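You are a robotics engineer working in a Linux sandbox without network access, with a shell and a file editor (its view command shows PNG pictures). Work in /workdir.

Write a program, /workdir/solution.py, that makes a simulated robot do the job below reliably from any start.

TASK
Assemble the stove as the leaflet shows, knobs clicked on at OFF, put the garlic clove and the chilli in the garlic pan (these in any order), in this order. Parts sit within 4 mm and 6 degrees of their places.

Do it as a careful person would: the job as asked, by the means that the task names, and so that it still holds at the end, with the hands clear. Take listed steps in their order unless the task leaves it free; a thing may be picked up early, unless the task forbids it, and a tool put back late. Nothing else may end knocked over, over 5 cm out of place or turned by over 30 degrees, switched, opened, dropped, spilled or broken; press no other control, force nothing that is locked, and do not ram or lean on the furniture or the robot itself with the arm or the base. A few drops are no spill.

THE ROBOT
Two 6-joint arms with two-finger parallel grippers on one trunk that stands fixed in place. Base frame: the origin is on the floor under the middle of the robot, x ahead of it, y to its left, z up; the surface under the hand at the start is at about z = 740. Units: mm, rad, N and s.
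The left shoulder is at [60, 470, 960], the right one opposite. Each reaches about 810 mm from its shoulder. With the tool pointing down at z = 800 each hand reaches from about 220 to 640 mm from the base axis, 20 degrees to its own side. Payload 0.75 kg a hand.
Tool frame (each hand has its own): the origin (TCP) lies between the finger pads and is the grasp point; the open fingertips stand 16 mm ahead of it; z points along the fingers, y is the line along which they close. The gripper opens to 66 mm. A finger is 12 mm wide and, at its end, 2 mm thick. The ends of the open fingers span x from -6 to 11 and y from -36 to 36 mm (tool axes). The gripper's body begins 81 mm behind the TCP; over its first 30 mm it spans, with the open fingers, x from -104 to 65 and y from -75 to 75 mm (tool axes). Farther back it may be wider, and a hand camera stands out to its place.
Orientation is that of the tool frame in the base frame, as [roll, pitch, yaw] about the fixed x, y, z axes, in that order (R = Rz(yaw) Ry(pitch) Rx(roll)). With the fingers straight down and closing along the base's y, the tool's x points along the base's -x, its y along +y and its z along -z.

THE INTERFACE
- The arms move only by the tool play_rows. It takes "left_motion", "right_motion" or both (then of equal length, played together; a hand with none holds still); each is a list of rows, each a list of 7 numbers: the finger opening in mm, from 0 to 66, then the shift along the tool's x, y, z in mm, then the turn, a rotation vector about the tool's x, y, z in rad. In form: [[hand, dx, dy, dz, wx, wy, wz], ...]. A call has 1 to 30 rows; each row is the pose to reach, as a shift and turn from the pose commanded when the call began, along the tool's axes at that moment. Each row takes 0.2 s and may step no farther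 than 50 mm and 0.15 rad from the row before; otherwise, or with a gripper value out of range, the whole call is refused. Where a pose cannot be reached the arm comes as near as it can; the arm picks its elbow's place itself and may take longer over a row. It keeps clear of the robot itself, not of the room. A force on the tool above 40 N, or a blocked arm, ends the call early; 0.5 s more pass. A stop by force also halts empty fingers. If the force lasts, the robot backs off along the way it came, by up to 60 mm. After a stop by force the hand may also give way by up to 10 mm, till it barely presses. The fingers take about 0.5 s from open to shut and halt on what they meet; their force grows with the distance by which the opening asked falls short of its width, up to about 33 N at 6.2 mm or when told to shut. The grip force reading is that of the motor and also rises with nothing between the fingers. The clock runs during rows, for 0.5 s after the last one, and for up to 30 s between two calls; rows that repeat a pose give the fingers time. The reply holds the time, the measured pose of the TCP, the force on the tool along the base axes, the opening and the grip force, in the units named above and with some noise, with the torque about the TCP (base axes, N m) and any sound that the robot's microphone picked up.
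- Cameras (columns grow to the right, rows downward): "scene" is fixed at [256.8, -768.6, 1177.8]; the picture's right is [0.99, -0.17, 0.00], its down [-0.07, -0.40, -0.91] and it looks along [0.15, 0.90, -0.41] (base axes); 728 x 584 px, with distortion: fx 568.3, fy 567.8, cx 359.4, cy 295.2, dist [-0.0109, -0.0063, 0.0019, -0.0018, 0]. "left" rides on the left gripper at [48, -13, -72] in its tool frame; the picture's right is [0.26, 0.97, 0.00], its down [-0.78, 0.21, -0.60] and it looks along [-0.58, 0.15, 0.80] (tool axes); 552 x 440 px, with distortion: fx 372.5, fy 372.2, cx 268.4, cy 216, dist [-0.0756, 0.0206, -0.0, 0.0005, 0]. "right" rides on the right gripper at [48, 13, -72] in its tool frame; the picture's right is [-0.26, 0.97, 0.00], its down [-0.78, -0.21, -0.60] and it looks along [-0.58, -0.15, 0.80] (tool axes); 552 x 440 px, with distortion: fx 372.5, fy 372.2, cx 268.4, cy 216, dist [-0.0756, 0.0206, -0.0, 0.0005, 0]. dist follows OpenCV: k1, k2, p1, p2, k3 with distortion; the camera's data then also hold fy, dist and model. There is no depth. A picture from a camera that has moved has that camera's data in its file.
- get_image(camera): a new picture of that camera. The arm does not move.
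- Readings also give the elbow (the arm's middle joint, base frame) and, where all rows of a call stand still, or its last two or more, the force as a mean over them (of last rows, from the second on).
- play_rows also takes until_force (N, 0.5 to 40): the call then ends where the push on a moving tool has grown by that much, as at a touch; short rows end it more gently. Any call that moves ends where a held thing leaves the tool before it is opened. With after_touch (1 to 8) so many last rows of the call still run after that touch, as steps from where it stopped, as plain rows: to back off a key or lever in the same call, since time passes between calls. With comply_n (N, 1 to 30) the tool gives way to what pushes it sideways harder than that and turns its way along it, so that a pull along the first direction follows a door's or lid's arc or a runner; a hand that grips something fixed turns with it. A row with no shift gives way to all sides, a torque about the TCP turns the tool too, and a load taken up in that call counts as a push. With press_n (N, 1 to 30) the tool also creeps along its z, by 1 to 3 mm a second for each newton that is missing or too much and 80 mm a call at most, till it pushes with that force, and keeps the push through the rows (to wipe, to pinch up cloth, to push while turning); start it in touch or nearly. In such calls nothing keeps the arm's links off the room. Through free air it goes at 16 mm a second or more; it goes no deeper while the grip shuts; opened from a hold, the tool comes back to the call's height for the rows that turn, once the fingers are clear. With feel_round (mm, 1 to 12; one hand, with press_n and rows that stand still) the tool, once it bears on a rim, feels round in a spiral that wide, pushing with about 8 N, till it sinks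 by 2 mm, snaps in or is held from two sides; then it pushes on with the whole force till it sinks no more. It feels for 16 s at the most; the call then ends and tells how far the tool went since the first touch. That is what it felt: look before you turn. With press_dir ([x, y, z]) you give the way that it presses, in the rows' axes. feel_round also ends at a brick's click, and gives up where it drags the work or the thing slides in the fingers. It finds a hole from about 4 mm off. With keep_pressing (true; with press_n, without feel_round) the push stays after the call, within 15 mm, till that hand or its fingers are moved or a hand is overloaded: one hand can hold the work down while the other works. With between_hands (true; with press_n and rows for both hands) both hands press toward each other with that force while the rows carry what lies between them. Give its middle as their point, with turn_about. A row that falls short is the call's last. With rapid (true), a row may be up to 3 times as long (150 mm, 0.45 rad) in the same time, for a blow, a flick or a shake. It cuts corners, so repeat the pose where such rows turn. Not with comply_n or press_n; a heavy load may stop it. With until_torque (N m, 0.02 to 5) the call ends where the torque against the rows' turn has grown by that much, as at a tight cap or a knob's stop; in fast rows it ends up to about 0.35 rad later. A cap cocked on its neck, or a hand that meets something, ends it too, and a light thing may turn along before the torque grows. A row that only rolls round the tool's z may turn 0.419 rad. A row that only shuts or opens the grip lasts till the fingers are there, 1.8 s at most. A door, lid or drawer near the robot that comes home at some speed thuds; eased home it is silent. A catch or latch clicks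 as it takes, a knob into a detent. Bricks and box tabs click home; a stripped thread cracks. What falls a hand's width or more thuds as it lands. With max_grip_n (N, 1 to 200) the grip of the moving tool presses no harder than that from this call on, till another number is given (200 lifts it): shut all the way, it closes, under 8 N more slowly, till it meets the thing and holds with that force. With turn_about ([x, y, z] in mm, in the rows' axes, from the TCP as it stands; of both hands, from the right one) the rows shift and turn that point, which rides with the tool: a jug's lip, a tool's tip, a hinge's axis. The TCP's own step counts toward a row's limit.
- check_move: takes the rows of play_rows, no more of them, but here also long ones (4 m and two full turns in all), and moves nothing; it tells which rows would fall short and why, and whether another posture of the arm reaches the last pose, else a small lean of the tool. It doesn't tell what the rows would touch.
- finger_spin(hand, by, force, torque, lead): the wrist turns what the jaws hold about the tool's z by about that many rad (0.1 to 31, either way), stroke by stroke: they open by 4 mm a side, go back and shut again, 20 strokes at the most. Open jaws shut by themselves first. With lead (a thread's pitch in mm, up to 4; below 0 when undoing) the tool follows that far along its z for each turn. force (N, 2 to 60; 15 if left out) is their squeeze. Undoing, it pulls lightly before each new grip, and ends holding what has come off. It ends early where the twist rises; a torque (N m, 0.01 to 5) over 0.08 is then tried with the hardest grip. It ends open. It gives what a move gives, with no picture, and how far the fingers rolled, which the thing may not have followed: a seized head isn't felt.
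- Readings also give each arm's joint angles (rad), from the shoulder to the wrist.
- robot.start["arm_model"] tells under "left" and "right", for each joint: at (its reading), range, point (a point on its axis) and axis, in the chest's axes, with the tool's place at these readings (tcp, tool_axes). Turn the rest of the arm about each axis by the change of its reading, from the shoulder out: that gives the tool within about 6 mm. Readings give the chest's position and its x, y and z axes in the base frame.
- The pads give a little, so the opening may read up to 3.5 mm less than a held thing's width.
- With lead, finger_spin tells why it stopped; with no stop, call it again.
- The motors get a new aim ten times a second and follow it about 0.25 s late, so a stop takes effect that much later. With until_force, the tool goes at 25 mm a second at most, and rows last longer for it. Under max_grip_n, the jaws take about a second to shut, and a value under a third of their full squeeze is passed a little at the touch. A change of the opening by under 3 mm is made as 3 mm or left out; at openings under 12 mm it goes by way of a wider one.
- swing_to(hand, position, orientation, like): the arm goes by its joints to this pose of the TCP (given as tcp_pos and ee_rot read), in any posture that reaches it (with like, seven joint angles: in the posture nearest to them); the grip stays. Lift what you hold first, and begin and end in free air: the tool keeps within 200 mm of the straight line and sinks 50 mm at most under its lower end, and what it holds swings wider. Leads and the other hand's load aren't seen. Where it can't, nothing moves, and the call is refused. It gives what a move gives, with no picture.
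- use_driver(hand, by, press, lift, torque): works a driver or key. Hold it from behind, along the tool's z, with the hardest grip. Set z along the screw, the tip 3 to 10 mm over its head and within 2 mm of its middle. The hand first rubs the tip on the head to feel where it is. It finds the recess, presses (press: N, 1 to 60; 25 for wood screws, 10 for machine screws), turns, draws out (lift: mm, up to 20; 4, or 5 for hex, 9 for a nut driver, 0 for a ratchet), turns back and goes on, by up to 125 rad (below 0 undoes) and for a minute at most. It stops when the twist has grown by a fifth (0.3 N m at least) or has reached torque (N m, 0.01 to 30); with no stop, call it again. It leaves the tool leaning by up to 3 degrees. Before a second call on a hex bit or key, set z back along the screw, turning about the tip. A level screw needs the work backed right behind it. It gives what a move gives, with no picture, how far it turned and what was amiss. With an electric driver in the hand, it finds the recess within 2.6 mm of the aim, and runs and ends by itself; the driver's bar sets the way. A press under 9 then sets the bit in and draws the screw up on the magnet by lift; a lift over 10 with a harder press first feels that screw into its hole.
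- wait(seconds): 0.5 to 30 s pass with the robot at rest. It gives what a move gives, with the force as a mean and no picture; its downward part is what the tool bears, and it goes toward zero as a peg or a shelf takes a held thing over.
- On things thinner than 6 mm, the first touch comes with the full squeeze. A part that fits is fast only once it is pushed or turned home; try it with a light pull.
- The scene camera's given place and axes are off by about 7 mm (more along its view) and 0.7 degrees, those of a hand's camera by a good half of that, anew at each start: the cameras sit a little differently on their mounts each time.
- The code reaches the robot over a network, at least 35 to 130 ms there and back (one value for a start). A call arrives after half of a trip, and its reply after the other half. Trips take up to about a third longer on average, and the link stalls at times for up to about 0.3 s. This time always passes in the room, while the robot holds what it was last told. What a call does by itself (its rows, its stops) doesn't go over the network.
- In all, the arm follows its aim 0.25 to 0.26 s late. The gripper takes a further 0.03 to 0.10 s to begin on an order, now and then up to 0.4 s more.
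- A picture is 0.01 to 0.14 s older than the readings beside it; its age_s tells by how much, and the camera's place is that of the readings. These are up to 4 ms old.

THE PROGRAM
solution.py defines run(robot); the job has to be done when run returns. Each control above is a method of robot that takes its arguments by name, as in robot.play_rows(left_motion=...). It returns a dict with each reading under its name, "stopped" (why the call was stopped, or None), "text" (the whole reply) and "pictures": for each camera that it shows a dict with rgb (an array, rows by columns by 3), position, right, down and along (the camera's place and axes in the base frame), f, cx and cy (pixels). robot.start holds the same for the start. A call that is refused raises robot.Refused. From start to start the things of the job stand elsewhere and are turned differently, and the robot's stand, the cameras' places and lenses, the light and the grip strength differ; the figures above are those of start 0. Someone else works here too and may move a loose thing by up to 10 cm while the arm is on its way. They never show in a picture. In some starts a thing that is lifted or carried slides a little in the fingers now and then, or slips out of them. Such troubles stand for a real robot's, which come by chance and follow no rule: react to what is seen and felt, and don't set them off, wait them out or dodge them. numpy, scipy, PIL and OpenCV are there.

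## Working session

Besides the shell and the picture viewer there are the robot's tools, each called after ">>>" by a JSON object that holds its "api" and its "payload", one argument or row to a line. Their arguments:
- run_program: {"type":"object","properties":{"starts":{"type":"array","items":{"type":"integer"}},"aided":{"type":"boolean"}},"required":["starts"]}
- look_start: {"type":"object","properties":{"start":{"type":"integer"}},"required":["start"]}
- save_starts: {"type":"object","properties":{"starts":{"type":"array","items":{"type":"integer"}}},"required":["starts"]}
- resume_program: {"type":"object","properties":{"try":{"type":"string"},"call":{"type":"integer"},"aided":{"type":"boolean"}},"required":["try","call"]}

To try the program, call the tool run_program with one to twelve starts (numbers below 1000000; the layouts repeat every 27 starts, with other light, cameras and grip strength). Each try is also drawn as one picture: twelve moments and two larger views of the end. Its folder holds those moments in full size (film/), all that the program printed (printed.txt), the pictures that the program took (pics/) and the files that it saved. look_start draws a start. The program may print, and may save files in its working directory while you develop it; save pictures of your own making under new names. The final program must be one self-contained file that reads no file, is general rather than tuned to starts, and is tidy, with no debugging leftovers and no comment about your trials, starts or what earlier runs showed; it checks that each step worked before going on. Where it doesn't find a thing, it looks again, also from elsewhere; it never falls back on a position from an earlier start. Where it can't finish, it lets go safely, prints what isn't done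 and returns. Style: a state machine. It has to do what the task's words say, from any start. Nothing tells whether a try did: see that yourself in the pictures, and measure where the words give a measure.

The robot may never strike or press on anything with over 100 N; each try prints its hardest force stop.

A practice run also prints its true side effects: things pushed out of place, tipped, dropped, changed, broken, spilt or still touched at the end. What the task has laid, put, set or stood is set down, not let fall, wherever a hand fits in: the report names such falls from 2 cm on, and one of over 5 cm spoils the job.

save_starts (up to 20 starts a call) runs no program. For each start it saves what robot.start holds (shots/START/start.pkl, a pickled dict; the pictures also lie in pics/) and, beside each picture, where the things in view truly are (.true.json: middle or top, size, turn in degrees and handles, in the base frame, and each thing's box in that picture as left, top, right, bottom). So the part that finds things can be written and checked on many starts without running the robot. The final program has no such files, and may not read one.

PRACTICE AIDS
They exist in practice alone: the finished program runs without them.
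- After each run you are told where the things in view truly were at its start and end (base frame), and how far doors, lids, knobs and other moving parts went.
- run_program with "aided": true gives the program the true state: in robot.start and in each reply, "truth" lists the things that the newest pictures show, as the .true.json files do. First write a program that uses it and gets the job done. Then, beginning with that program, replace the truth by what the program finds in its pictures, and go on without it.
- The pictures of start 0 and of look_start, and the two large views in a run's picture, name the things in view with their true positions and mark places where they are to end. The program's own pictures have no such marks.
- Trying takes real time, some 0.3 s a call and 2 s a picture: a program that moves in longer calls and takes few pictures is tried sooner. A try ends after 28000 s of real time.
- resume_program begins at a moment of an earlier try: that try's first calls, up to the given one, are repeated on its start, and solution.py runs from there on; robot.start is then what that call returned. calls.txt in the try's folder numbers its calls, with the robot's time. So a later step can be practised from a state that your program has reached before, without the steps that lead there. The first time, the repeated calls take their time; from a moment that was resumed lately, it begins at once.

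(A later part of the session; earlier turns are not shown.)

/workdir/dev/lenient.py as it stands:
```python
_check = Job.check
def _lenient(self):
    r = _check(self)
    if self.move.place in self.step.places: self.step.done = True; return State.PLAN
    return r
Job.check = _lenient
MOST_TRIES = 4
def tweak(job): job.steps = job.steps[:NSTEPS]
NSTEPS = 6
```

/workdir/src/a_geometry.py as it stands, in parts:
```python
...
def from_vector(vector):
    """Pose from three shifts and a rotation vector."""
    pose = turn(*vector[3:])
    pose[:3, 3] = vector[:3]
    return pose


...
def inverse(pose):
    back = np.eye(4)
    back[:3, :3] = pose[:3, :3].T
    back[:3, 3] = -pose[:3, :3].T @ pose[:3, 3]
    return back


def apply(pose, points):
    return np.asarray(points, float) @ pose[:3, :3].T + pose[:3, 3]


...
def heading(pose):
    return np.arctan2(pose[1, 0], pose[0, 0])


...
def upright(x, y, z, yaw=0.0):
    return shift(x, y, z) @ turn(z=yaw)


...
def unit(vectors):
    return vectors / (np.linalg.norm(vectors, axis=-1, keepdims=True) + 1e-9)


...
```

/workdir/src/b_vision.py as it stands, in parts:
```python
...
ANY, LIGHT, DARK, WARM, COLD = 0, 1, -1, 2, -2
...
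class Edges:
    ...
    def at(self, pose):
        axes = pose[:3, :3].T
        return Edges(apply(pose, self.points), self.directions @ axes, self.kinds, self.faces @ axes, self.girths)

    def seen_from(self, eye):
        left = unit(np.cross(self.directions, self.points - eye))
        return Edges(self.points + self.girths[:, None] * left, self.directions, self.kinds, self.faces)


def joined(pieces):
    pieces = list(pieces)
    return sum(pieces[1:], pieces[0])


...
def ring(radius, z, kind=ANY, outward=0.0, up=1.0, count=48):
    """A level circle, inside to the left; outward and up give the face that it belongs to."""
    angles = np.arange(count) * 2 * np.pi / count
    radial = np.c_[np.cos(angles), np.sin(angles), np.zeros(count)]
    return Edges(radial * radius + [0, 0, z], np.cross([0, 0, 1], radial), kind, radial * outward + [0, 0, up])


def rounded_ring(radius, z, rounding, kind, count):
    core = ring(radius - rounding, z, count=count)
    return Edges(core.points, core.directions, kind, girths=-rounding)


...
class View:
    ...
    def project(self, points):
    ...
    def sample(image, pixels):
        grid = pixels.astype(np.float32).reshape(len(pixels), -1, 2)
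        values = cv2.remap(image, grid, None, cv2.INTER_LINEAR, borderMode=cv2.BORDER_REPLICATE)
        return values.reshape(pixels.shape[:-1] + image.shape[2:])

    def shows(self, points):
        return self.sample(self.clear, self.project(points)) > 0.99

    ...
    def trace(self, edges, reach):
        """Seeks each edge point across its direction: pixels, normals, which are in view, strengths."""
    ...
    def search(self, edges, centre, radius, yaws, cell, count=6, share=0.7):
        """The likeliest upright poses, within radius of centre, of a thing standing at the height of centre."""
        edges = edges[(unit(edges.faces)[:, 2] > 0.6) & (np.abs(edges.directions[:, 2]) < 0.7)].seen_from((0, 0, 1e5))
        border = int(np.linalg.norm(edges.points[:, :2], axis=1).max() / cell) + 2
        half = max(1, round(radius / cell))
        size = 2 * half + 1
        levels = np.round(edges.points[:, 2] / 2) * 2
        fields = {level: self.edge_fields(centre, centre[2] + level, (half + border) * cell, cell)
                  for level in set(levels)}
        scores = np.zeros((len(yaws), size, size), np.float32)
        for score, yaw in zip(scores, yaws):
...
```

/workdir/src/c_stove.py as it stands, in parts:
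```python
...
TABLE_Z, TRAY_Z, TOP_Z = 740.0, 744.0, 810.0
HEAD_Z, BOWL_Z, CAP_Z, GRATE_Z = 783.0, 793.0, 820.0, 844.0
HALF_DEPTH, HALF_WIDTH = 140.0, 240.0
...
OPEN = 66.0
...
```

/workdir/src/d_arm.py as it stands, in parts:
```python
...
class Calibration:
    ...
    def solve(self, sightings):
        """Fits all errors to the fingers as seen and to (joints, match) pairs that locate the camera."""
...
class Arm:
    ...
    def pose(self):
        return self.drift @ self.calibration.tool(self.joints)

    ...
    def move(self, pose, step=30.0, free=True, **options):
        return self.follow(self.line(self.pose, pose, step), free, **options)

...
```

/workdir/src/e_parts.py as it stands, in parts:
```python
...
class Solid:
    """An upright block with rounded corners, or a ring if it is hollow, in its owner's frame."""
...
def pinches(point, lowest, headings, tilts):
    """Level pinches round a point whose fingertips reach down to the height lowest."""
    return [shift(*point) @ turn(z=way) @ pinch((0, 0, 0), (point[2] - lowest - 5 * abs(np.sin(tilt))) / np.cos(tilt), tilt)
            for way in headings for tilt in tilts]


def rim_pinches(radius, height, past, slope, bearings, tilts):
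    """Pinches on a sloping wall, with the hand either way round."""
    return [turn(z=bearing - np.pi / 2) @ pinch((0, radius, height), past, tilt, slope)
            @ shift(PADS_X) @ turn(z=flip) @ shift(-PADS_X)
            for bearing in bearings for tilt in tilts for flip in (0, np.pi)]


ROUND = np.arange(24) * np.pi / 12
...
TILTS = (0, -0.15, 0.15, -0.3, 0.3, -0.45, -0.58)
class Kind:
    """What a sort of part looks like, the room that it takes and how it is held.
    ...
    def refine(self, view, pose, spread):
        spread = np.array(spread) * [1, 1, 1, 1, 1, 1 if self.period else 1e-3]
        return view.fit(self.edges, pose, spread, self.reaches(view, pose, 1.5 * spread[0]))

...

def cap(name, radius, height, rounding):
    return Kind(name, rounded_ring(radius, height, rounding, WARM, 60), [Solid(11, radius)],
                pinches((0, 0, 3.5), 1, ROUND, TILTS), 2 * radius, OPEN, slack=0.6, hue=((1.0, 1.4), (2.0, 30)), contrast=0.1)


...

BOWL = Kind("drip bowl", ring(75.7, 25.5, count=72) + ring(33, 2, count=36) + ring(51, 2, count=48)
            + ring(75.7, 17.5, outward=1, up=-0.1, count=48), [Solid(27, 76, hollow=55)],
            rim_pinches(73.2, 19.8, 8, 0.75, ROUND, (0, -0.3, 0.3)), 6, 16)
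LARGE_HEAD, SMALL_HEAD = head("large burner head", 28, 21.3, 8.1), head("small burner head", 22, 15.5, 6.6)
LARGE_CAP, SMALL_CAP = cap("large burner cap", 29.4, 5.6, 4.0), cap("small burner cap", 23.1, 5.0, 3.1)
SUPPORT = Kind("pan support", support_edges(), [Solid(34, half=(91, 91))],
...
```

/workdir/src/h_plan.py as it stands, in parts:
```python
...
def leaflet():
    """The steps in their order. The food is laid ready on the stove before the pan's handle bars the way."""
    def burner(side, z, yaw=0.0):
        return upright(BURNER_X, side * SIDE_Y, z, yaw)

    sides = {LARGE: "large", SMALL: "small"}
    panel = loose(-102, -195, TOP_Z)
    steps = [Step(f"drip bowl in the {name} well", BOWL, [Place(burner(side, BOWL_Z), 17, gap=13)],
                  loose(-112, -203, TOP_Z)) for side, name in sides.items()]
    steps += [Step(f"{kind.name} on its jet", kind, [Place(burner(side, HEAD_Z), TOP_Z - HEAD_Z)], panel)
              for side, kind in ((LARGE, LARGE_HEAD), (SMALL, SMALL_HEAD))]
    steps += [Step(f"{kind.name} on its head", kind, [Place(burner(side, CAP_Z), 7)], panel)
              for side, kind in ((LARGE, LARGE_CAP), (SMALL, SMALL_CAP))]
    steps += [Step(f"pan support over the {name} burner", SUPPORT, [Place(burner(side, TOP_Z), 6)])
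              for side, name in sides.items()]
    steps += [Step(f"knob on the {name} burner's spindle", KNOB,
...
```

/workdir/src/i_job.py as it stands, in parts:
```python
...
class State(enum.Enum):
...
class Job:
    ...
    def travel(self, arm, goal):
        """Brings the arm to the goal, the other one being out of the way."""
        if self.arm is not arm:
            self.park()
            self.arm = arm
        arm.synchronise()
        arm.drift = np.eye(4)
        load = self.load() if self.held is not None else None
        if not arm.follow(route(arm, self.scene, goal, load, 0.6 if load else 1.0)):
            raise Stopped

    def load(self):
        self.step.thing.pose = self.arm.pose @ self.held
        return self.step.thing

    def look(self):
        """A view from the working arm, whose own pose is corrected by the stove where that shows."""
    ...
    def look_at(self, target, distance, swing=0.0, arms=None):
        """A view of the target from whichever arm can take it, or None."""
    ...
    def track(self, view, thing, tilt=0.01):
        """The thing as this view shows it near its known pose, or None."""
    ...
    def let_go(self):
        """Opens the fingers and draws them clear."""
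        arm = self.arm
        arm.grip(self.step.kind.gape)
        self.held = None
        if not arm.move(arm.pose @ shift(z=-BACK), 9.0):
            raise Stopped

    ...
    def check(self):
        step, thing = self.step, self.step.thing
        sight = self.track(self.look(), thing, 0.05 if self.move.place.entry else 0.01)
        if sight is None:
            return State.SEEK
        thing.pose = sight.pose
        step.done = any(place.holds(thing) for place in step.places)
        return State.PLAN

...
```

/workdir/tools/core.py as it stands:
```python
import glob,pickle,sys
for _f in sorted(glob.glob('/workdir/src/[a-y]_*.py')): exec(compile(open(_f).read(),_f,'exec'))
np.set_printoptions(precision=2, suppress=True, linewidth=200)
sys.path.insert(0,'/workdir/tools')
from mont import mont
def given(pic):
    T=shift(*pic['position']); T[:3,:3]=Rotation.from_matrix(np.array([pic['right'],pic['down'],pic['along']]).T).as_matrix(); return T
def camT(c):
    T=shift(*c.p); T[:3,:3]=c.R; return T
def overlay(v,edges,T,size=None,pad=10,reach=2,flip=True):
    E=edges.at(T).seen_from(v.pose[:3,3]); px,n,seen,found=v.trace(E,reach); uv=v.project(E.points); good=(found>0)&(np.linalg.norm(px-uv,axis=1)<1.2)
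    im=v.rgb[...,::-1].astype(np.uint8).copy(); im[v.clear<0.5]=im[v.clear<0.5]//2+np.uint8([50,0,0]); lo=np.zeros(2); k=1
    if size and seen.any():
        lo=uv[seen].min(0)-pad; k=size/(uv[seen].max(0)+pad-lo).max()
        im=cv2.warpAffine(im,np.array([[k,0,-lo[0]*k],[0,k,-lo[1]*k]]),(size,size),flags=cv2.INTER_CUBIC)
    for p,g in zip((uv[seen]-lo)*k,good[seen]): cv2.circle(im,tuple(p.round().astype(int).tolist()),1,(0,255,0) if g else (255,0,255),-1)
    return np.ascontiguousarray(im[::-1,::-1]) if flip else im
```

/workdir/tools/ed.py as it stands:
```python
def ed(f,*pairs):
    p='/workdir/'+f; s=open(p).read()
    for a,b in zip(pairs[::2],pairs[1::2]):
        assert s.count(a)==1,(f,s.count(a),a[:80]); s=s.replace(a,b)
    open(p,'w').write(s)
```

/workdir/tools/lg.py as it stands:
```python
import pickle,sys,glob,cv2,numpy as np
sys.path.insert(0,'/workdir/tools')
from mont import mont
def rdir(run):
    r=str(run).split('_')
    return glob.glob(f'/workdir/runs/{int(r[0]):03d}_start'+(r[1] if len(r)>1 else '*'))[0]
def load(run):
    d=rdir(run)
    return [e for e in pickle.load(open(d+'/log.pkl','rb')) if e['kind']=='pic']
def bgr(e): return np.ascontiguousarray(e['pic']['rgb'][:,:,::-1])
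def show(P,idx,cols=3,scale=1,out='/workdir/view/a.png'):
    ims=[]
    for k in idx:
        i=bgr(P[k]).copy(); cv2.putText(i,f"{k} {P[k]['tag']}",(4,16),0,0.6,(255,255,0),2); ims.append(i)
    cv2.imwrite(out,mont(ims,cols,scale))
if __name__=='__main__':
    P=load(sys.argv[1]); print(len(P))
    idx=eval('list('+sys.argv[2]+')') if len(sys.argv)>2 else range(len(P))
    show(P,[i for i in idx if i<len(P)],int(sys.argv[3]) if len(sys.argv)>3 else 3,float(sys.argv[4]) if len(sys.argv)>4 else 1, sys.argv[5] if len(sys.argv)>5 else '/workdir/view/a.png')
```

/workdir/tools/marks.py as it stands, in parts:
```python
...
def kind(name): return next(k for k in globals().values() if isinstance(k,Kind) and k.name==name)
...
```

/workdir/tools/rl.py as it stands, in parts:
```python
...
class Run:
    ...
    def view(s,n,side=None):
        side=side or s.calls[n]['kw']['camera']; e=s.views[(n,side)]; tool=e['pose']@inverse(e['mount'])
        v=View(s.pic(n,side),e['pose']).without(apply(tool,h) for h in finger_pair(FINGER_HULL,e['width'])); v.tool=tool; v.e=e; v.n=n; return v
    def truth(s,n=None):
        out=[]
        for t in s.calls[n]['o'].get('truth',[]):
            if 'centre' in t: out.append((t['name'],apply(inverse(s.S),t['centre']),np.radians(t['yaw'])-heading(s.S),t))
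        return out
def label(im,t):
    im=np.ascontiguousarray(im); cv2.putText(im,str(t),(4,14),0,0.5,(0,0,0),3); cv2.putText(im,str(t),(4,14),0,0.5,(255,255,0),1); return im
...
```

View /workdir/view/m.png

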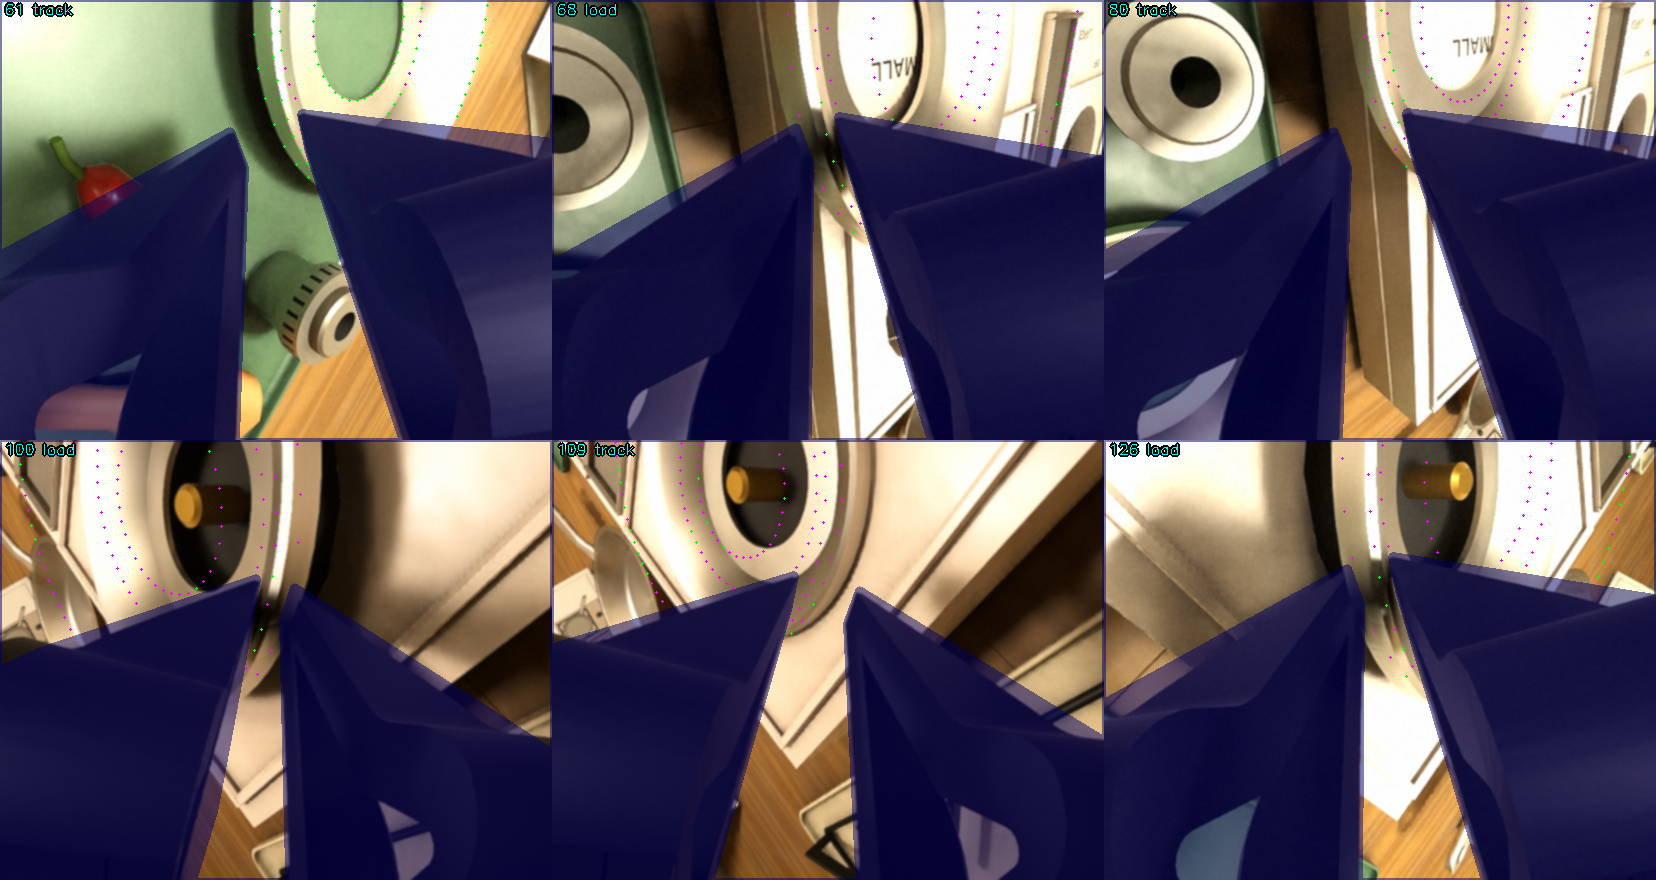

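```bash
cd /workdir/tools && cat > prof.py <<'E'
from rl import *
def ringmap(pairs,rs,hs,sector=None):
    """mean |radial derivative| of circle (r,h) over angles, per view normalised"""
    acc=np.zeros((len(hs),len(rs))); cnt=acc.copy()
    for v,T in pairs:
        eye=apply(inverse(T),v.pose[:3,3]); a0=np.arctan2(eye[1],eye[0]); ang=a0+np.linspace(*(sector or (-np.pi,np.pi)),90)
        g=v.tones.mean(2); gx,gy=cv2.Sobel(g,cv2.CV_32F,1,0,ksize=1),cv2.Sobel(g,cv2.CV_32F,0,1,ksize=1)
        for i,h in enumerate(hs):
            P=np.stack([rs[:,None]*np.cos(ang),rs[:,None]*np.sin(ang),np.full((len(rs),len(ang)),h)],-1)
            uv=v.project(apply(T,P)); t=unit(np.gradient(uv,axis=1)); ok=v.sample(v.clear,uv)>.99
            d=np.abs(v.sample(gx,uv)*t[...,1]-v.sample(gy,uv)*t[...,0])
            acc[i]+=(d/(d+0.05)*ok).sum(1); cnt[i]+=ok.sum(1)
    return acc/np.maximum(cnt,1)
def show(m,rs,hs,k):
    im=cv2.applyColorMap((np.clip((m-m.min())/(m.max()-m.min()),0,1)*255).astype(np.uint8)[::-1],cv2.COLORMAP_TURBO)
    im=cv2.resize(im,None,fx=k,fy=k,interpolation=cv2.INTER_CUBIC)
    from scipy.ndimage import maximum_filter
    pk=[(round(rs[j],1),round(hs[i],1),round(m[i,j],2)) for i,j in zip(*np.where((m==maximum_filter(m,7))&(m>m.min()+.45*np.ptp(m))))]
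    print(sorted(pk,key=lambda p:-p[2])[:10]); return im
def pairs_for(runs,kind,pick):
    out=[]
    for name in runs:
        r=Run(name)
        for (n,side),e in sorted(r.views.items()):
            if n==0: continue
            v=None
            for nm,p,yaw,t in r.truth(n):
                if nm==kind.name and pick(p) and np.linalg.norm(p-e['pose'][:3,3])<330:
                    v=v or r.view(n,side); T=upright(p[0],p[1],pick(p))
                    m=kind.refine(v,T,(2,2,.3,.003,.003,.1))
                    if m.seen>.35 and m.found>.55: out.append((v,m.pose))
    return out
if __name__=='__main__':
    ims=[]
    P=pairs_for(['10_0','10_18'],BOWL,lambda p:744 if p[2]<760 else 792 if abs(p[2]-805)<.7 else 0); print(len(P))
    rs,hs=np.arange(25,82,.4),np.arange(-3,32,.4)
    for sec in (None,(-.9,.9),(2.2,4.1)): ims.append(show(ringmap(P,rs,hs,sec),rs,hs,3))
    cv2.imwrite('/workdir/view/m.png',np.hstack(ims))
    for K,z in ((LARGE_CAP,749),(SMALL_CAP,749)):
        P=pairs_for(['10_0','10_18'],K,lambda p:744 if p[2]<760 else 822 if abs(p[2]-827)<.7 else 0); print(len(P))
        rs,hs=np.arange(5,33,.2),np.arange(-3,14.5,.2)
        for sec in (None,(-.9,.9),(2.2,4.1)): ims.append(show(ringmap(P,rs,hs,sec),rs,hs,3))
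    h=min(i.shape[0] for i in ims); w=min(i.shape[1] for i in ims)
    cv2.imwrite('/workdir/view/m.png',np.vstack([np.hstack([i[:h,:w] for i in ims[k:k+3]]) for k in (0,3,6)]))
E
python3 prof.py
```

```text
37
[(np.float64(32.6), np.float64(2.6), np.float64(0.8)), (np.float64(50.6), np.float64(2.6), np.float64(0.75)), (np.float64(75.8), np.float64(25.4), np.float64(0.73)), (np.float64(75.4), np.float64(16.2), np.float64(0.5)), (np.float64(78.6), np.float64(31.8), np.float64(0.46))]
[(np.float64(32.6), np.float64(2.6), np.float64(0.89)), (np.float64(50.6), np.float64(3.0), np.float64(0.78)), (np.float64(75.8), np.float64(25.4), np.float64(0.77)), (np.float64(76.6), np.float64(18.2), np.float64(0.76)), (np.float64(73.8), np.float64(26.6), np.float64(0.71)), (np.float64(76.6), np.float64(29.0), np.float64(0.7)), (np.float64(75.4), np.float64(21.4), np.float64(0.65)), (np.float64(80.2), np.float64(21.8), np.float64(0.59)), (np.float64(77.8), np.float64(-3.0), np.float64(0.49)), (np.float64(59.4), np.float64(15.4), np.float64(0.48))]
[(np.float64(51.4), np.float64(1.4), np.float64(0.68)), (np.float64(33.0), np.float64(2.2), np.float64(0.66)), (np.float64(75.4), np.float64(26.2), np.float64(0.64)), (np.float64(35.4), np.float64(-2.6), np.float64(0.63)), (np.float64(81.8), np.float64(31.8), np.float64(0.48)), (np.float64(81.8), np.float64(3.8), np.float64(0.45)), (np.float64(65.0), np.float64(31.4), np.float64(0.45)), (np.float64(79.4), np.float64(5.0), np.float64(0.44)), (np.float64(37.0), np.float64(22.2), np.float64(0.44)), (np.float64(81.4), np.float64(0.2), np.float64(0.43))]
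14
[(np.float64(29.2), np.float64(7.6), np.float64(0.75)), (np.float64(27.0), np.float64(1.0), np.float64(0.68)), (np.float64(27.0), np.float64(4.0), np.float64(0.66)), (np.float64(29.8), np.float64(-1.2), np.float64(0.65)), (np.float64(24.2), np.float64(7.8), np.float64(0.6)), (np.float64(19.2), np.float64(11.0), np.float64(0.59)), (np.float64(24.4), np.float64(10.4), np.float64(0.58)), (np.float64(19.4), np.float64(13.8), np.float64(0.58)), (np.float64(21.4), np.float64(5.2), np.float64(0.52)), (np.float64(22.4), np.float64(2.4), np.float64(0.51))]
[(np.float64(28.0), np.float64(6.4), np.float64(0.81)), (np.float64(29.4), np.float64(8.8), np.float64(0.8)), (np.float64(27.4), np.float64(2.2), np.float64(0.79)), (np.float64(30.2), np.float64(1.0), np.float64(0.78)), (np.float64(26.6), np.float64(-1.2), np.float64(0.74)), (np.float64(30.2), np.float64(13.0), np.float64(0.73)), (np.float64(17.8), np.float64(4.6), np.float64(0.7)), (np.float64(17.8), np.float64(1.4), np.float64(0.68)), (np.float64(32.0), np.float64(11.0), np.float64(0.66)), (np.float64(32.2), np.float64(14.4), np.float64(0.65))]
[(np.float64(29.0), np.float64(8.0), np.float64(0.75)), (np.float64(23.6), np.float64(8.0), np.float64(0.68)), (np.float64(27.0), np.float64(1.0), np.float64(0.67)), (np.float64(19.2), np.float64(14.4), np.float64(0.67)), (np.float64(19.6), np.float64(11.6), np.float64(0.64)), (np.float64(31.2), np.float64(-3.0), np.float64(0.62)), (np.float64(21.8), np.float64(4.2), np.float64(0.53))]
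9
[(np.float64(23.6), np.float64(6.0), np.float64(0.77)), (np.float64(13.6), np.float64(7.6), np.float64(0.73)), (np.float64(13.4), np.float64(9.0), np.float64(0.72)), (np.float64(13.2), np.float64(6.0), np.float64(0.71)), (np.float64(12.4), np.float64(6.8), np.float64(0.71)), (np.float64(20.4), np.float64(0.6), np.float64(0.68)), (np.float64(21.4), np.float64(7.4), np.float64(0.65)), (np.float64(23.4), np.float64(-3.0), np.float64(0.62)), (np.float64(23.8), np.float64(-1.0), np.float64(0.62)), (np.float64(18.2), np.float64(6.2), np.float64(0.58))]
[(np.float64(21.4), np.float64(2.6), np.float64(0.81)), (np.float64(21.4), np.float64(5.6), np.float64(0.8)), (np.float64(24.0), np.float64(6.8), np.float64(0.78)), (np.float64(22.8), np.float64(5.0), np.float64(0.77)), (np.float64(11.6), np.float64(4.2), np.float64(0.76)), (np.float64(13.0), np.float64(6.6), np.float64(0.76)), (np.float64(24.0), np.float64(9.8), np.float64(0.73)), (np.float64(23.6), np.float64(-2.4), np.float64(0.7)), (np.float64(24.2), np.float64(11.4), np.float64(0.7)), (np.float64(21.8), np.float64(12.2), np.float64(0.69))]
[(np.float64(24.0), np.float64(5.6), np.float64(0.81)), (np.float64(12.6), np.float64(6.6), np.float64(0.76)), (np.float64(14.0), np.float64(4.8), np.float64(0.75)), (np.float64(13.4), np.float64(9.2), np.float64(0.75)), (np.float64(12.0), np.float64(9.0), np.float64(0.73)), (np.float64(11.4), np.float64(10.6), np.float64(0.73)), (np.float64(14.4), np.float64(6.6), np.float64(0.72)), (np.float64(17.4), np.float64(12.2), np.float64(0.71)), (np.float64(15.0), np.float64(14.4), np.float64(0.71)), (np.float64(17.6), np.float64(1.4), np.float64(0.67))]
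```

```bash
cd /workdir/tools && cat > crops.py <<'E'
from rl import *
def crop(v,p,half,size=260):
    c=v.project(np.array([p],float))[0]; s=v.lens[0,0]*half/np.linalg.norm(v.pose[:3,3]-p); k=size/2/s
    return cv2.warpAffine(np.sqrt(v.light)[...,::-1].astype(np.uint8),np.array([[k,0,size/2-k*c[0]],[0,k,size/2-k*c[1]]]),(size,size),flags=cv2.INTER_CUBIC)
def grid(ims,c):
    while len(ims)%c: ims.append(np.zeros_like(ims[0]))
    cv2.imwrite('/workdir/view/m.png',np.vstack([np.hstack(ims[i:i+c]) for i in range(0,len(ims),c)]))
if __name__=='__main__':
    r=Run(sys.argv[1]); half=float(sys.argv[2]); ns=[int(a) for a in sys.argv[3:]]
    M={e['n']:e for e in r.log if e['t']=='mark'}
    grid([label(crop(r.view(n),M[n]['pose'][:3,3]+[0,0,5],half),n) for n in ns],5)
E
python3 crops.py 10_0 40 216 225 236 247 250 256 258 264 267 276
```

```text
(no output)
```

View /workdir/view/m.png

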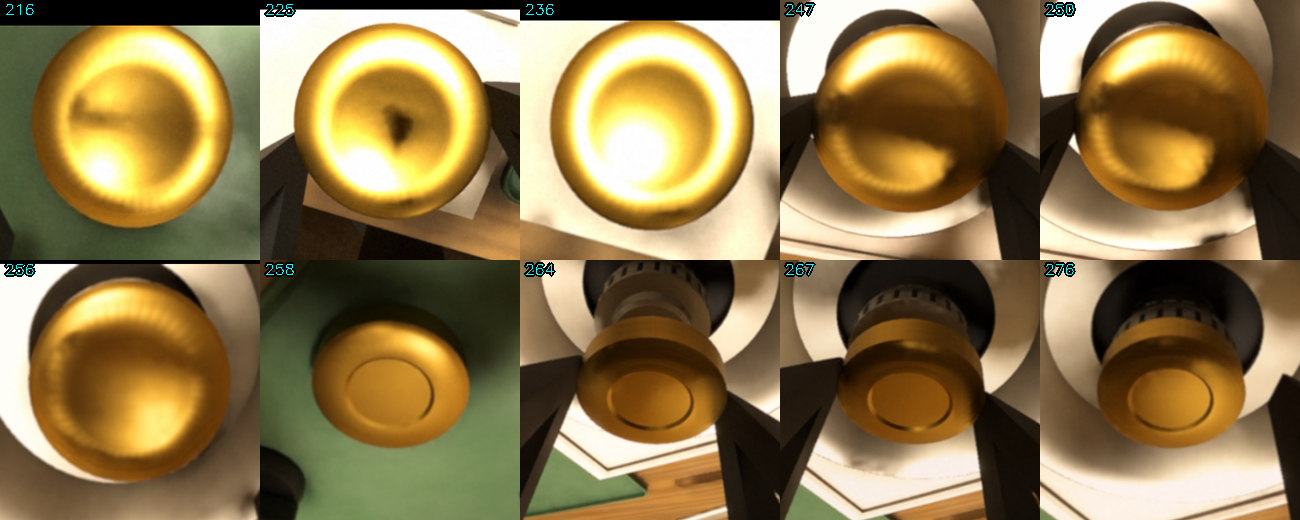

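```bash
cd /workdir/tools && cat > mfit.py <<'E'
from rl import *
from crops import crop,grid
def mfit(build,p0,pairs,spread=(1.5,1.5,.4,.003,.003,1e-4),reaches=(6,4,3,2.5,2),psd=2.0):
    p=np.array(p0,float); Ts=[T for v,T in pairs]; d=np.zeros((len(pairs),6)); sp=np.array(spread)
    for reach in reaches:
        H=np.eye(len(p))/psd**2; g=(p-np.array(p0))/psd**2; keep=[]; rms=[]
        E=build(p); Es=[build(p+1e-2*e) for e in np.eye(len(p))]
        for i,(v,_) in enumerate(pairs):
            T=Ts[i]@from_vector(d[i]); eye=v.pose[:3,3]
            px,n,seen,st=v.trace(E.at(T).seen_from(eye),reach)
            f=lambda E,T:((v.project(E.at(T).seen_from(eye).points)-px)*n).sum(1)
            m=f(E,T); w=(st>0)/(1+(m/(reach/2))**2)**2
            A=np.stack([(f(e,T)-m)/1e-2 for e in Es],1); B=np.stack([(f(E,Ts[i]@from_vector(d[i]+1e-4*a))-m)/1e-4 for a in np.eye(6)],1)
            w=w/4; C=np.linalg.inv(B.T@(B*w[:,None])+np.diag(1/sp**2)); AB=A.T@(B*w[:,None]); gb=B.T@(w*m)+d[i]/sp**2
            H+=A.T@(A*w[:,None])-AB@C@AB.T; g+=A.T@(w*m)-AB@C@gb; keep.append((C,AB,gb)); rms.append(np.sqrt((w*m*m).sum()/max(w.sum(),1e-6)))
        dp=-np.linalg.solve(H,g); p+=dp
        for i,(C,AB,gb) in enumerate(keep): d[i]-=C@(gb+AB.T@dp)
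    print('p',p,'sd',np.sqrt(np.diag(np.linalg.inv(H))),'rms',np.round(np.mean(rms),2),'n',len(pairs),'dz',d[:,2].mean().round(2),'dxy',np.abs(d[:,:2]).mean().round(2))
    return p,[T@from_vector(x) for T,x in zip(Ts,d)]
def truth_pairs(runs,name,mid,far=300,yaw=None,zs=None):
    out=[]
    for rn in runs:
        r=Run(rn)
        for (n,side),e in sorted(r.views.items()):
            if n==0: continue
            for nm,p,yw,t in r.truth(n):
                if nm==name and np.linalg.norm(p-e['pose'][:3,3])<far and (zs is None or zs(p[2])):
                    v=r.view(n,side); T=upright(p[0],p[1],p[2]-mid,0 if yaw is None else yw+yaw)
                    if v.shows(T[None,:3,3])[0]: v.run=rn; out.append((v,T))
    return out
if __name__=='__main__':
    ims=[]
    for K,p0 in ((LARGE_CAP,(29.3,7.5,27,.5)),(SMALL_CAP,(23.6,6,21,.5))):
        P=truth_pairs(['10_0','10_18'],K.name,5)
        b=lambda p:ring(p[0],p[1],WARM,-1,.36,60)+ring(p[2],p[3],WARM,1,-.36,60)
        p,Ts=mfit(b,p0,P,reaches=(10,6,4,3,2.5,2))
        ims+=[label(overlay(v,b(p),T,200,flip=False),v.n) for (v,_),T in list(zip(P,Ts))[::max(1,len(P)//12)][:12]]
    grid(ims,8)
E
python3 mfit.py
```

```text
p [28.68  9.14 27.87  0.21] sd [0.11 0.4  1.16 1.16] rms 0.37 n 25 dz 0.0 dxy 0.71
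p [23.42  5.67 20.85  1.1 ] sd [0.13 0.54 0.99 1.64] rms 0.45 n 12 dz 0.0 dxy 1.4
```

View /workdir/view/m.png

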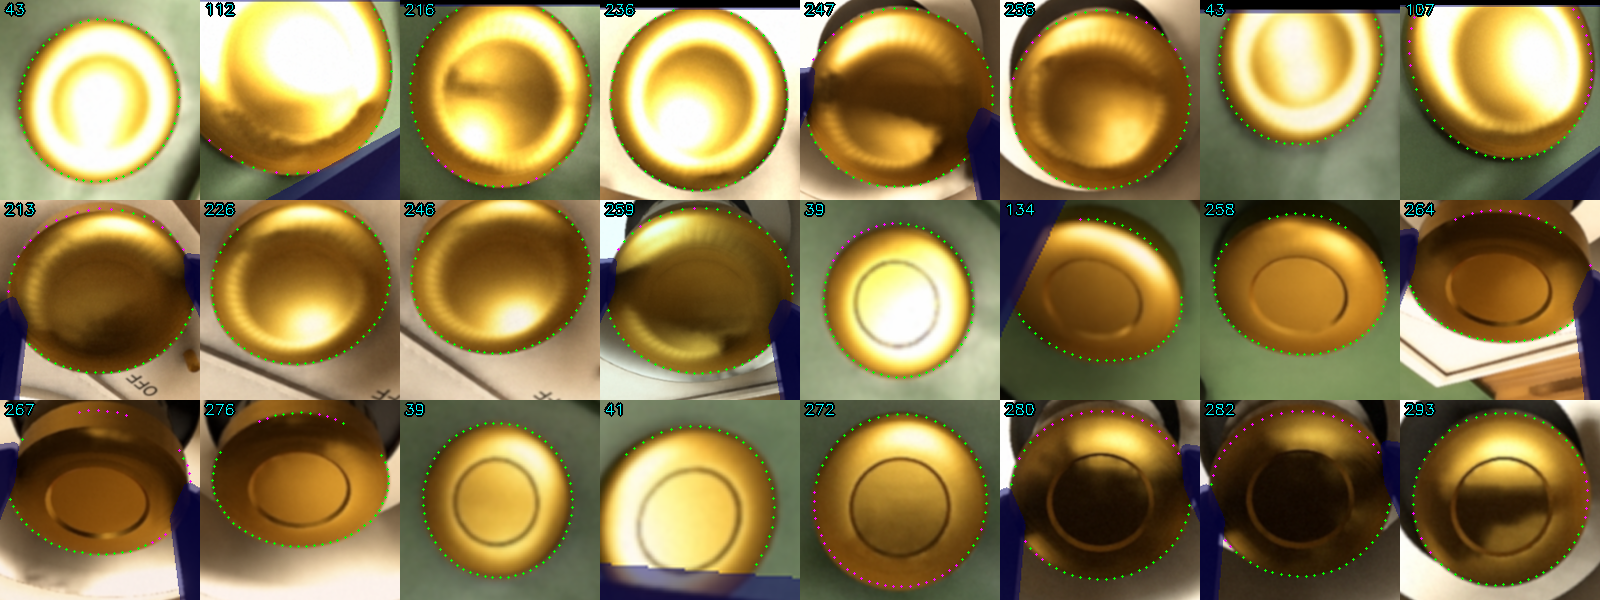

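```bash
cd /workdir/tools && cat > t18.py <<'E'
from mfit import *
ims=[]
for K,p0 in ((LARGE_CAP,(29,7.5,29,.5,0,0)),(SMALL_CAP,(23,7,23,0,12.6,10))):
    P=truth_pairs(['10_0','10_18'],K.name,5)
    def b(p):
        E=ring(p[0],p[1],WARM,-1,.1,60)+ring(p[2],p[3],WARM,1,.1,60)
        return E+ring(p[4],p[5],count=24) if K is SMALL_CAP else E
    p,Ts=mfit(b,p0,P,reaches=(10,6,4,3,2.5,2))
    ims+=[label(overlay(v,b(p),T,200,flip=False,pad=15),v.n) for (v,_),T in list(zip(P,Ts))[::max(1,len(P)//12)][:12]]
    print([tuple((T[:3,3]-T0[:3,3]).round(1).tolist()) for (v,T0),T in zip(P,Ts)][-12:])
grid(ims,8)
E
python3 t18.py
```

```text
p [28.58  9.46 28.35  0.03  0.    0.  ] sd [0.1  0.37 0.14 0.6  2.   2.  ] rms 0.37 n 25 dz 0.0 dxy 0.63
[(-0.4, -0.3, -0.0), (0.9, 1.4, 0.1), (-0.0, 0.7, 0.0), (0.4, 0.2, 0.0), (0.3, 0.1, 0.2), (0.2, 0.3, 0.2), (0.0, -0.4, 0.1), (0.1, 0.0, 0.2), (0.0, 0.6, 0.1), (-0.2, -0.0, 0.0), (-0.9, -0.4, 0.1), (0.3, -0.3, 0.0)]
p [22.75  7.64 22.79 -1.79 13.    9.73] sd [0.15 0.49 0.19 0.71 0.09 0.49] rms 0.53 n 12 dz -0.0 dxy 0.64
[(0.8, 0.5, -0.0), (0.3, 0.4, -0.1), (0.4, 1.1, -0.1), (-0.8, 0.1, -0.1), (-0.6, 1.1, -0.2), (0.0, 0.3, 0.3), (-0.1, -0.8, 0.1), (-1.2, 3.4, 0.1), (0.3, 1.3, 0.0), (0.2, 0.7, -0.0), (-0.1, 0.3, -0.0), (-0.0, 0.5, -0.0)]
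```

View /workdir/view/m.png

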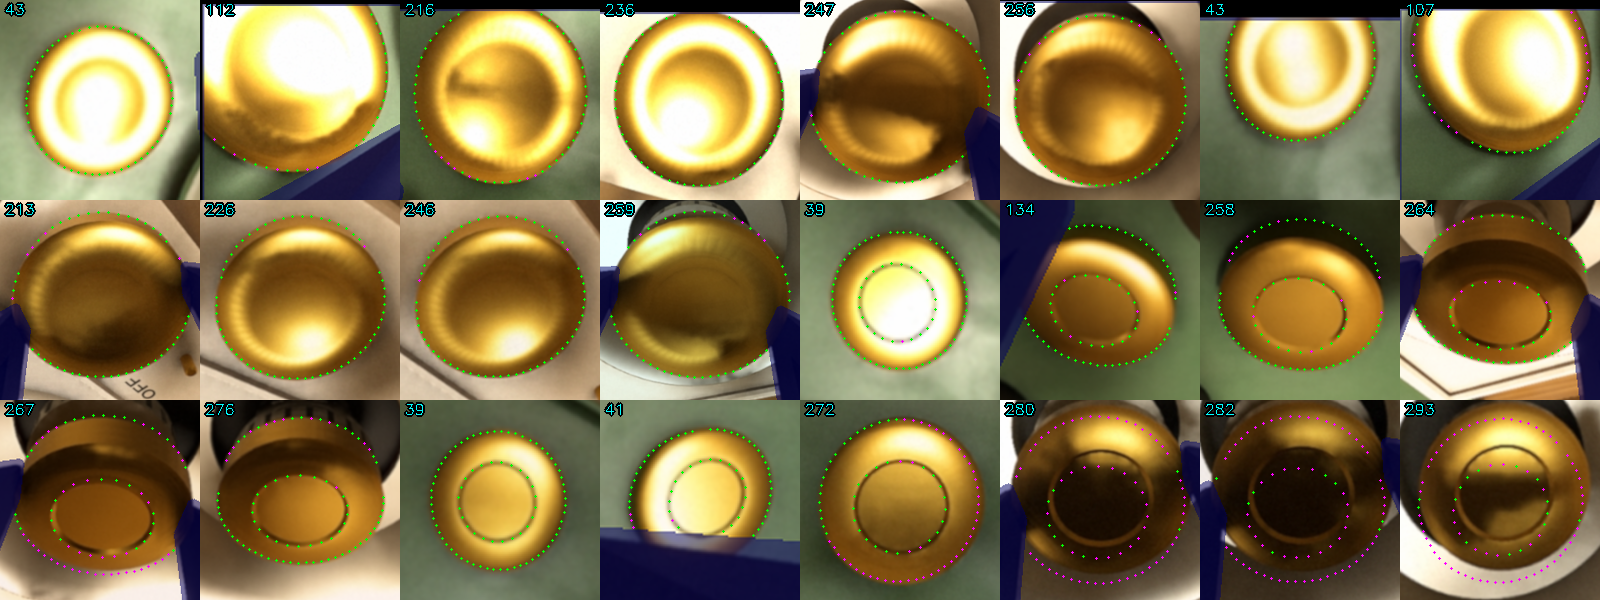

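```bash
cd /workdir && cut -c1-200 runs/010_start18/out.txt | grep -v "bring [0-9][0-9]" | tail -n +4 | tail -62
```

```text
#151 t=254 PLAN large burner head on its jet try 2 left cost 0.9 tilt 8 from (-100.9 -195.5 811.6|-0.1 -0.1 15) to (35.0 130.0 783.0|0.0 0.0 60)
   #154 track d[0. 0. 0.] 0.89 (-101.3 -195.2 810.2|-0.2 0.1 15) was (0.4 -0.3 1.4|-0.1 -0.1 -0) T(-101 -196 832|-77)
   #158 grasp CARRY w 55.2 32.9 (0.0 0.1 2.5|0.2 -0.0 0)
   #161 load d[0. 0. 0.] True slid (-0.1 0.1 1.7|-0.3 0.9 0) at (35.8 131.5 833.0|-1.2 -0.3 60) T(35 132 855|-32) w 55.2
   #163 load d[0. 0. 0.] True slid (-0.2 0.2 1.7|-0.2 0.8 0) at (34.2 130.0 817.3|0.1 0.1 60) T(34 130 840|-32) w 55.2
     #171 bring 7: (0.8 0.1 6.2|-0.1 -0.0 0) [0.2, -0.1, 0.3]
     #172 bring 0: (1.2 -0.0 1.4|-0.1 -0.2 0) [-2.6, 0.5, 7.3]
     #173 bring -3: (1.3 -0.2 1.2|-0.2 -0.2 0) [-5.5, 3.0, 15.6]
   #176 track d[0. 0. 0.] 0.95 (35.9 129.6 784.6|-0.8 0.2 60) was (0.4 0.3 -0.4|-0.2 -0.2 -0) T(35 130 807|-32)
   CHECK done
#176 t=295 PLAN small burner head on its jet try 1 right cost 1.1 tilt 9 from (195.2 -506.6 745.0|-0.2 0.0 0) to (35.0 -130.0 783.0|0.0 0.0 30)
   #179 track d[0. 0. 0.] 0.88 (193.1 -506.8 745.0|0.0 0.2 -0) was (2.1 0.2 -0.0|-0.2 0.0 0) T(195 -508 766|-96)
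   #184 grasp CARRY w 42.5 32.4 (-1.4 -0.4 -0.5|0.0 -0.1 0)
   #187 load d[0. 0. 0.] True slid (-0.6 0.1 0.8|-0.1 -0.1 0) at (32.6 -128.5 834.8|-0.1 -0.0 30) T(32 -129 857|-66) w 42.5
   #189 load d[0. 0. 0.] True slid (-0.8 0.1 0.9|-0.0 -0.1 0) at (34.5 -131.1 815.6|0.2 0.4 30) T(34 -131 837|-66) w 42.5
  #198 play_rows  ['the right tool went since the first touch: [-0.8, 0.0, -1.0]']
     #198 push 10: (0.4 2.5 1.5|-2.4 -2.0 -2) [15.9, 18.2, 2.8]
   #201 track d[0. 0. 0.] 0.87 (35.5 -128.4 785.0|-0.4 -0.2 28) was (-0.1 0.9 -0.5|-2.4 -2.0 -0) T(35 -129 807|-62)
   CHECK done
#201 t=350 PLAN large burner cap on its head try 1 right cost 1.1 tilt 0 from (-38.7 -478.4 744.4|-0.3 -0.0 -0) to (-102.0 -195.0 810.0|0.0 0.0 45)
   #204 track d[0. 0. 0.] 0.98 (-39.5 -479.1 746.9|-0.4 0.3 -0) was (0.7 0.7 -2.5|-0.3 -0.0 -0) T(-38 -481 749|-96)
   #210 grasp CARRY w 56.9 32.9 (0.9 0.2 -1.2|-0.6 -0.1 -0)
   #213 load d[-0.4 -0.3 -1.1] True slid (0.0 0.2 -0.6|2.7 0.2 -0) at (-103.7 -193.8 834.9|2.0 2.6 45) T(-105 -195 839|-51) w 56.9
     #216 bring 7: (0.0 -0.3 7.0|-0.1 0.2 -0) [-0.8, -2.4, -2.1]
     #219 bring 4: (-0.1 0.3 4.3|-0.1 0.0 0) [-1.9, -4.6, -1.2]
     #220 bring 0: (0.2 0.4 1.8|-0.1 0.0 0) [-0.8, 0.6, 4.5]
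     #221 bring -3: (0.4 1.2 1.4|-0.0 -0.3 0) [-0.7, -1.6, 8.5]
   #224 track d[-0.1  0.  -0.7] 0.93 (-100.6 -194.6 809.0|0.3 0.3 45) was (-1.0 0.7 2.4|-0.0 -0.3 -0) T(-102 -196 815|-51)
   CHECK PLAN
#224 t=383 PLAN large burner cap on its head try 2 right cost 1.3 tilt 8 from (-100.6 -194.6 809.0|0.3 0.3 45) to (-102.0 -195.0 810.0|0.0 0.0 60)
   #226 track d[ 0.3  0.  -0.6] 0.94 (-100.2 -194.7 809.5|0.8 0.7 45) was (-0.4 0.1 -0.6|0.3 0.3 -0) T(-102 -196 815|-51)
   #230 grasp CARRY w 57.1 33.1 (1.3 0.0 -0.1|-0.4 -0.0 0)
   #233 load d[-0.1 -0.1 -0.5] True slid (0.3 0.1 2.3|1.7 -0.1 0) at (-102.9 -196.8 835.4|1.3 1.7 60) T(-104 -198 840|-37) w 57.1
     #236 bring 7: (1.4 -0.2 6.8|-0.2 -0.1 0) [3.1, 3.7, -3.5]
     #241 bring 4: (0.1 -0.9 3.5|0.0 0.2 -0) [1.8, 2.9, -2.0]
     #242 bring 0: (0.2 0.8 2.0|0.0 -0.2 0) [-0.8, -2.1, 6.7]
     #243 bring -3: (0.3 1.0 2.0|-0.0 -0.2 0) [-2.5, -4.9, 9.7]
   #246 track d[ 0.2  0.1 -0.1] 0.92 (-100.7 -194.3 809.7|0.6 0.5 60) was (-1.0 0.2 2.4|-0.0 -0.2 -0) T(-102 -196 815|-36)
   CHECK PLAN
#246 t=409 PLAN large burner cap on its head try 3 left cost 0.6 tilt 1 from (-100.7 -194.3 809.7|0.6 0.5 60) to (35.0 130.0 820.0|0.0 0.0 105)
   #249 track d[ 0.1 -0.4  0.3] 0.92 (-101.2 -197.3 809.1|0.6 -0.1 60) was (0.5 3.0 0.6|0.6 0.5 0) T(-102 -196 815|-36)
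   #256 grasp CARRY w 57.1 33.3 (0.4 0.4 -1.8|-0.2 -0.4 -0)
   #259 load d[0. 0. 0.] True slid (1.1 1.4 0.6|-1.3 -1.7 -0) at (33.9 131.9 853.8|1.3 -0.6 105) T(33 132 858|9) w 57.1
   #262 load d[0. 0. 0.] True slid (1.2 1.3 0.7|-0.5 -2.2 -0) at (35.6 130.5 834.2|0.2 0.9 105) T(35 131 839|9) w 57.1
     #265 bring 5: (1.2 -1.1 5.7|-0.4 0.4 0) [0.7, -0.9, 1.3]
     #266 bring 0: (0.9 -1.5 3.1|-0.5 0.6 0) [-0.9, 0.8, 10.1]
   #269 track d[0. 0. 0.] 0.95 (36.6 128.5 822.2|-2.0 0.5 105) was (-0.7 -0.0 0.8|-0.5 0.6 0) T(35 129 827|9)
   CHECK PLAN
#269 t=446 PLAN small burner cap on its head try 1 right cost 1.1 tilt 9 from (-131.3 -389.4 744.1|-0.1 -0.0 -0) to (35.0 -130.0 820.0|0.0 0.0 -135)
   #272 track d[0. 0. 0.] 1.00 (-131.6 -386.6 748.9|-0.3 0.1 0) was (0.3 -2.8 -4.8|-0.1 -0.0 -0) T(-131 -388 749|-96)
   #276 grasp CARRY w 45.1 33.3 (0.7 0.4 -0.8|-0.0 -0.3 -0)
   #280 load d[0. 0. 0.] True slid (0.4 0.5 -0.6|1.3 1.1 -0) at (35.3 -129.2 849.5|0.2 -2.0 -135) T(32 -133 852|129) w 45.1
   #282 load d[0. 0. 0.] True slid (0.4 0.4 -0.4|1.4 1.4 -0) at (35.3 -129.8 832.9|0.4 -0.2 -135) T(32 -134 835|129) w 45.1
     #288 bring 5: (0.8 2.1 6.8|-0.4 -0.7 -0) [2.2, 4.5, 5.1]
     #289 bring 0: (1.1 2.7 5.6|-0.3 -0.7 -0) [-6.0, -6.8, 4.6]
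  #290 play_rows  ['the right tool went since the first touch: [1.2, 1.8, -1.7]']
     #290 push 10: (2.8 4.4 3.6|-0.5 -0.6 -0) [5.0, 4.5, 8.2]
   #293 track d[0. 0. 0.] 0.86 (38.9 -124.5 825.4|-1.3 -2.2 -135) was (-1.1 -1.1 -1.8|-0.5 -0.6 0) T(36 -129 827|127)
   CHECK PLAN
#293 PLAN -> State.REVIEW None
#294 REVIEW FINISH None
cpu 35
```

```bash
cd /workdir/tools && python3 - <<'E'
from ed import ed
ed('src/c_stove.py',"783.0, 793.0, 820.0, 844.0","784.6, 792.2, 821.8, 844.0")
ed('src/b_vision.py',"(unit(edges.faces)[:, 2] > 0.6)","(unit(edges.faces)[:, 2] > 0.6) ")
ed('src/b_vision.py',"(unit(edges.faces)[:, 2] > 0.6)  & ","(unit(edges.faces)[:, 2] > 0.3) & ")
ed('src/e_parts.py',
'''def cap(name, radius, height, rounding):
    return Kind(name, rounded_ring(radius, height, rounding, WARM, 60), [Solid(11, radius)],
                pinches((0, 0, 3.5), 1, ROUND, TILTS), 2 * radius, OPEN, slack=0.6, hue=((1.0, 1.4), (2.0, 30)), contrast=0.1)
''','''def cap(name, radius, shoulder_z, foot_z, *top):
    edges = joined([ring(radius, shoulder_z, WARM, -1, 0.35, 60), ring(radius - 0.1, foot_z, WARM, 1, -0.05, 60), *top])
    return Kind(name, edges, [Solid(11, radius)], pinches((0, 0, 4), 1, ROUND, TILTS), 2 * radius, OPEN,
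                slack=0.6, hue=((1.0, 1.4), (2.0, 30)), contrast=0.08)
''',
'''LARGE_CAP, SMALL_CAP = cap("large burner cap", 29.4, 5.6, 4.0), cap("small burner cap", 23.1, 5.0, 3.1)''',
'''LARGE_CAP = cap("large burner cap", 28.6, 9.4, 0)
SMALL_CAP = cap("small burner cap", 22.8, 7.6, -1.2, ring(13, 9.7, count=20))''',
'''ring(75.7, 25.5, count=72) + ring(33, 2, count=36) + ring(51, 2, count=48)
            + ring(75.7, 17.5, outward=1, up=-0.1, count=48), [Solid(27, 76, hollow=55)],
            rim_pinches(73.2, 19.8, 8, 0.75, ROUND, (0, -0.3, 0.3)), 6, 16)''',
'''ring(75.8, 25.5, count=72) + ring(32.7, 2.5, count=48)
            + ring(50.7, 2.5, outward=-0.84, up=0.55, count=48) + ring(76, 17.5, outward=1, up=-0.1, count=48),
            [Solid(27, 76, hollow=55)], rim_pinches(70.5, 20.9, 8, 0.56, ROUND, (0, -0.3, 0.3)), 9, 22)''')
ed('src/h_plan.py',"17, gap=13)","18, gap=12)")
ed('src/i_job.py',
'''        sight = self.track(self.look(), thing, 0.05 if self.move.place.entry else 0.01)
        if sight is None:
            return State.SEEK
''','''        for swing in (0.0, 0.8, -0.8):
            view = self.look_at(thing.pose[:3, 3], 190 + thing.kind.radius / 2, swing, [self.arm])
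            sight = view and self.track(view, thing, 0.05 if self.move.place.entry else 0.01)
            if sight:
                break
        else:
            return State.SEEK
''',
'''        self.load()
        self.let_go()
        return State.CHECK''','''        pose = self.load().pose
        self.step.thing.pose = upright(pose[0, 3], pose[1, 3], self.move.goal[2, 3], heading(pose))
        self.let_go()
        return State.CHECK''')
ed('dev/lenient.py',"job.steps = job.steps[:NSTEPS]\nNSTEPS = 6","job.steps = [job.steps[k] for k in STEPS]\nSTEPS = [0, 6, 7, 8, 9, 10, 13]")
E
cd .. && ./build.sh trace lenient
```

```text
1548 solution.py
```

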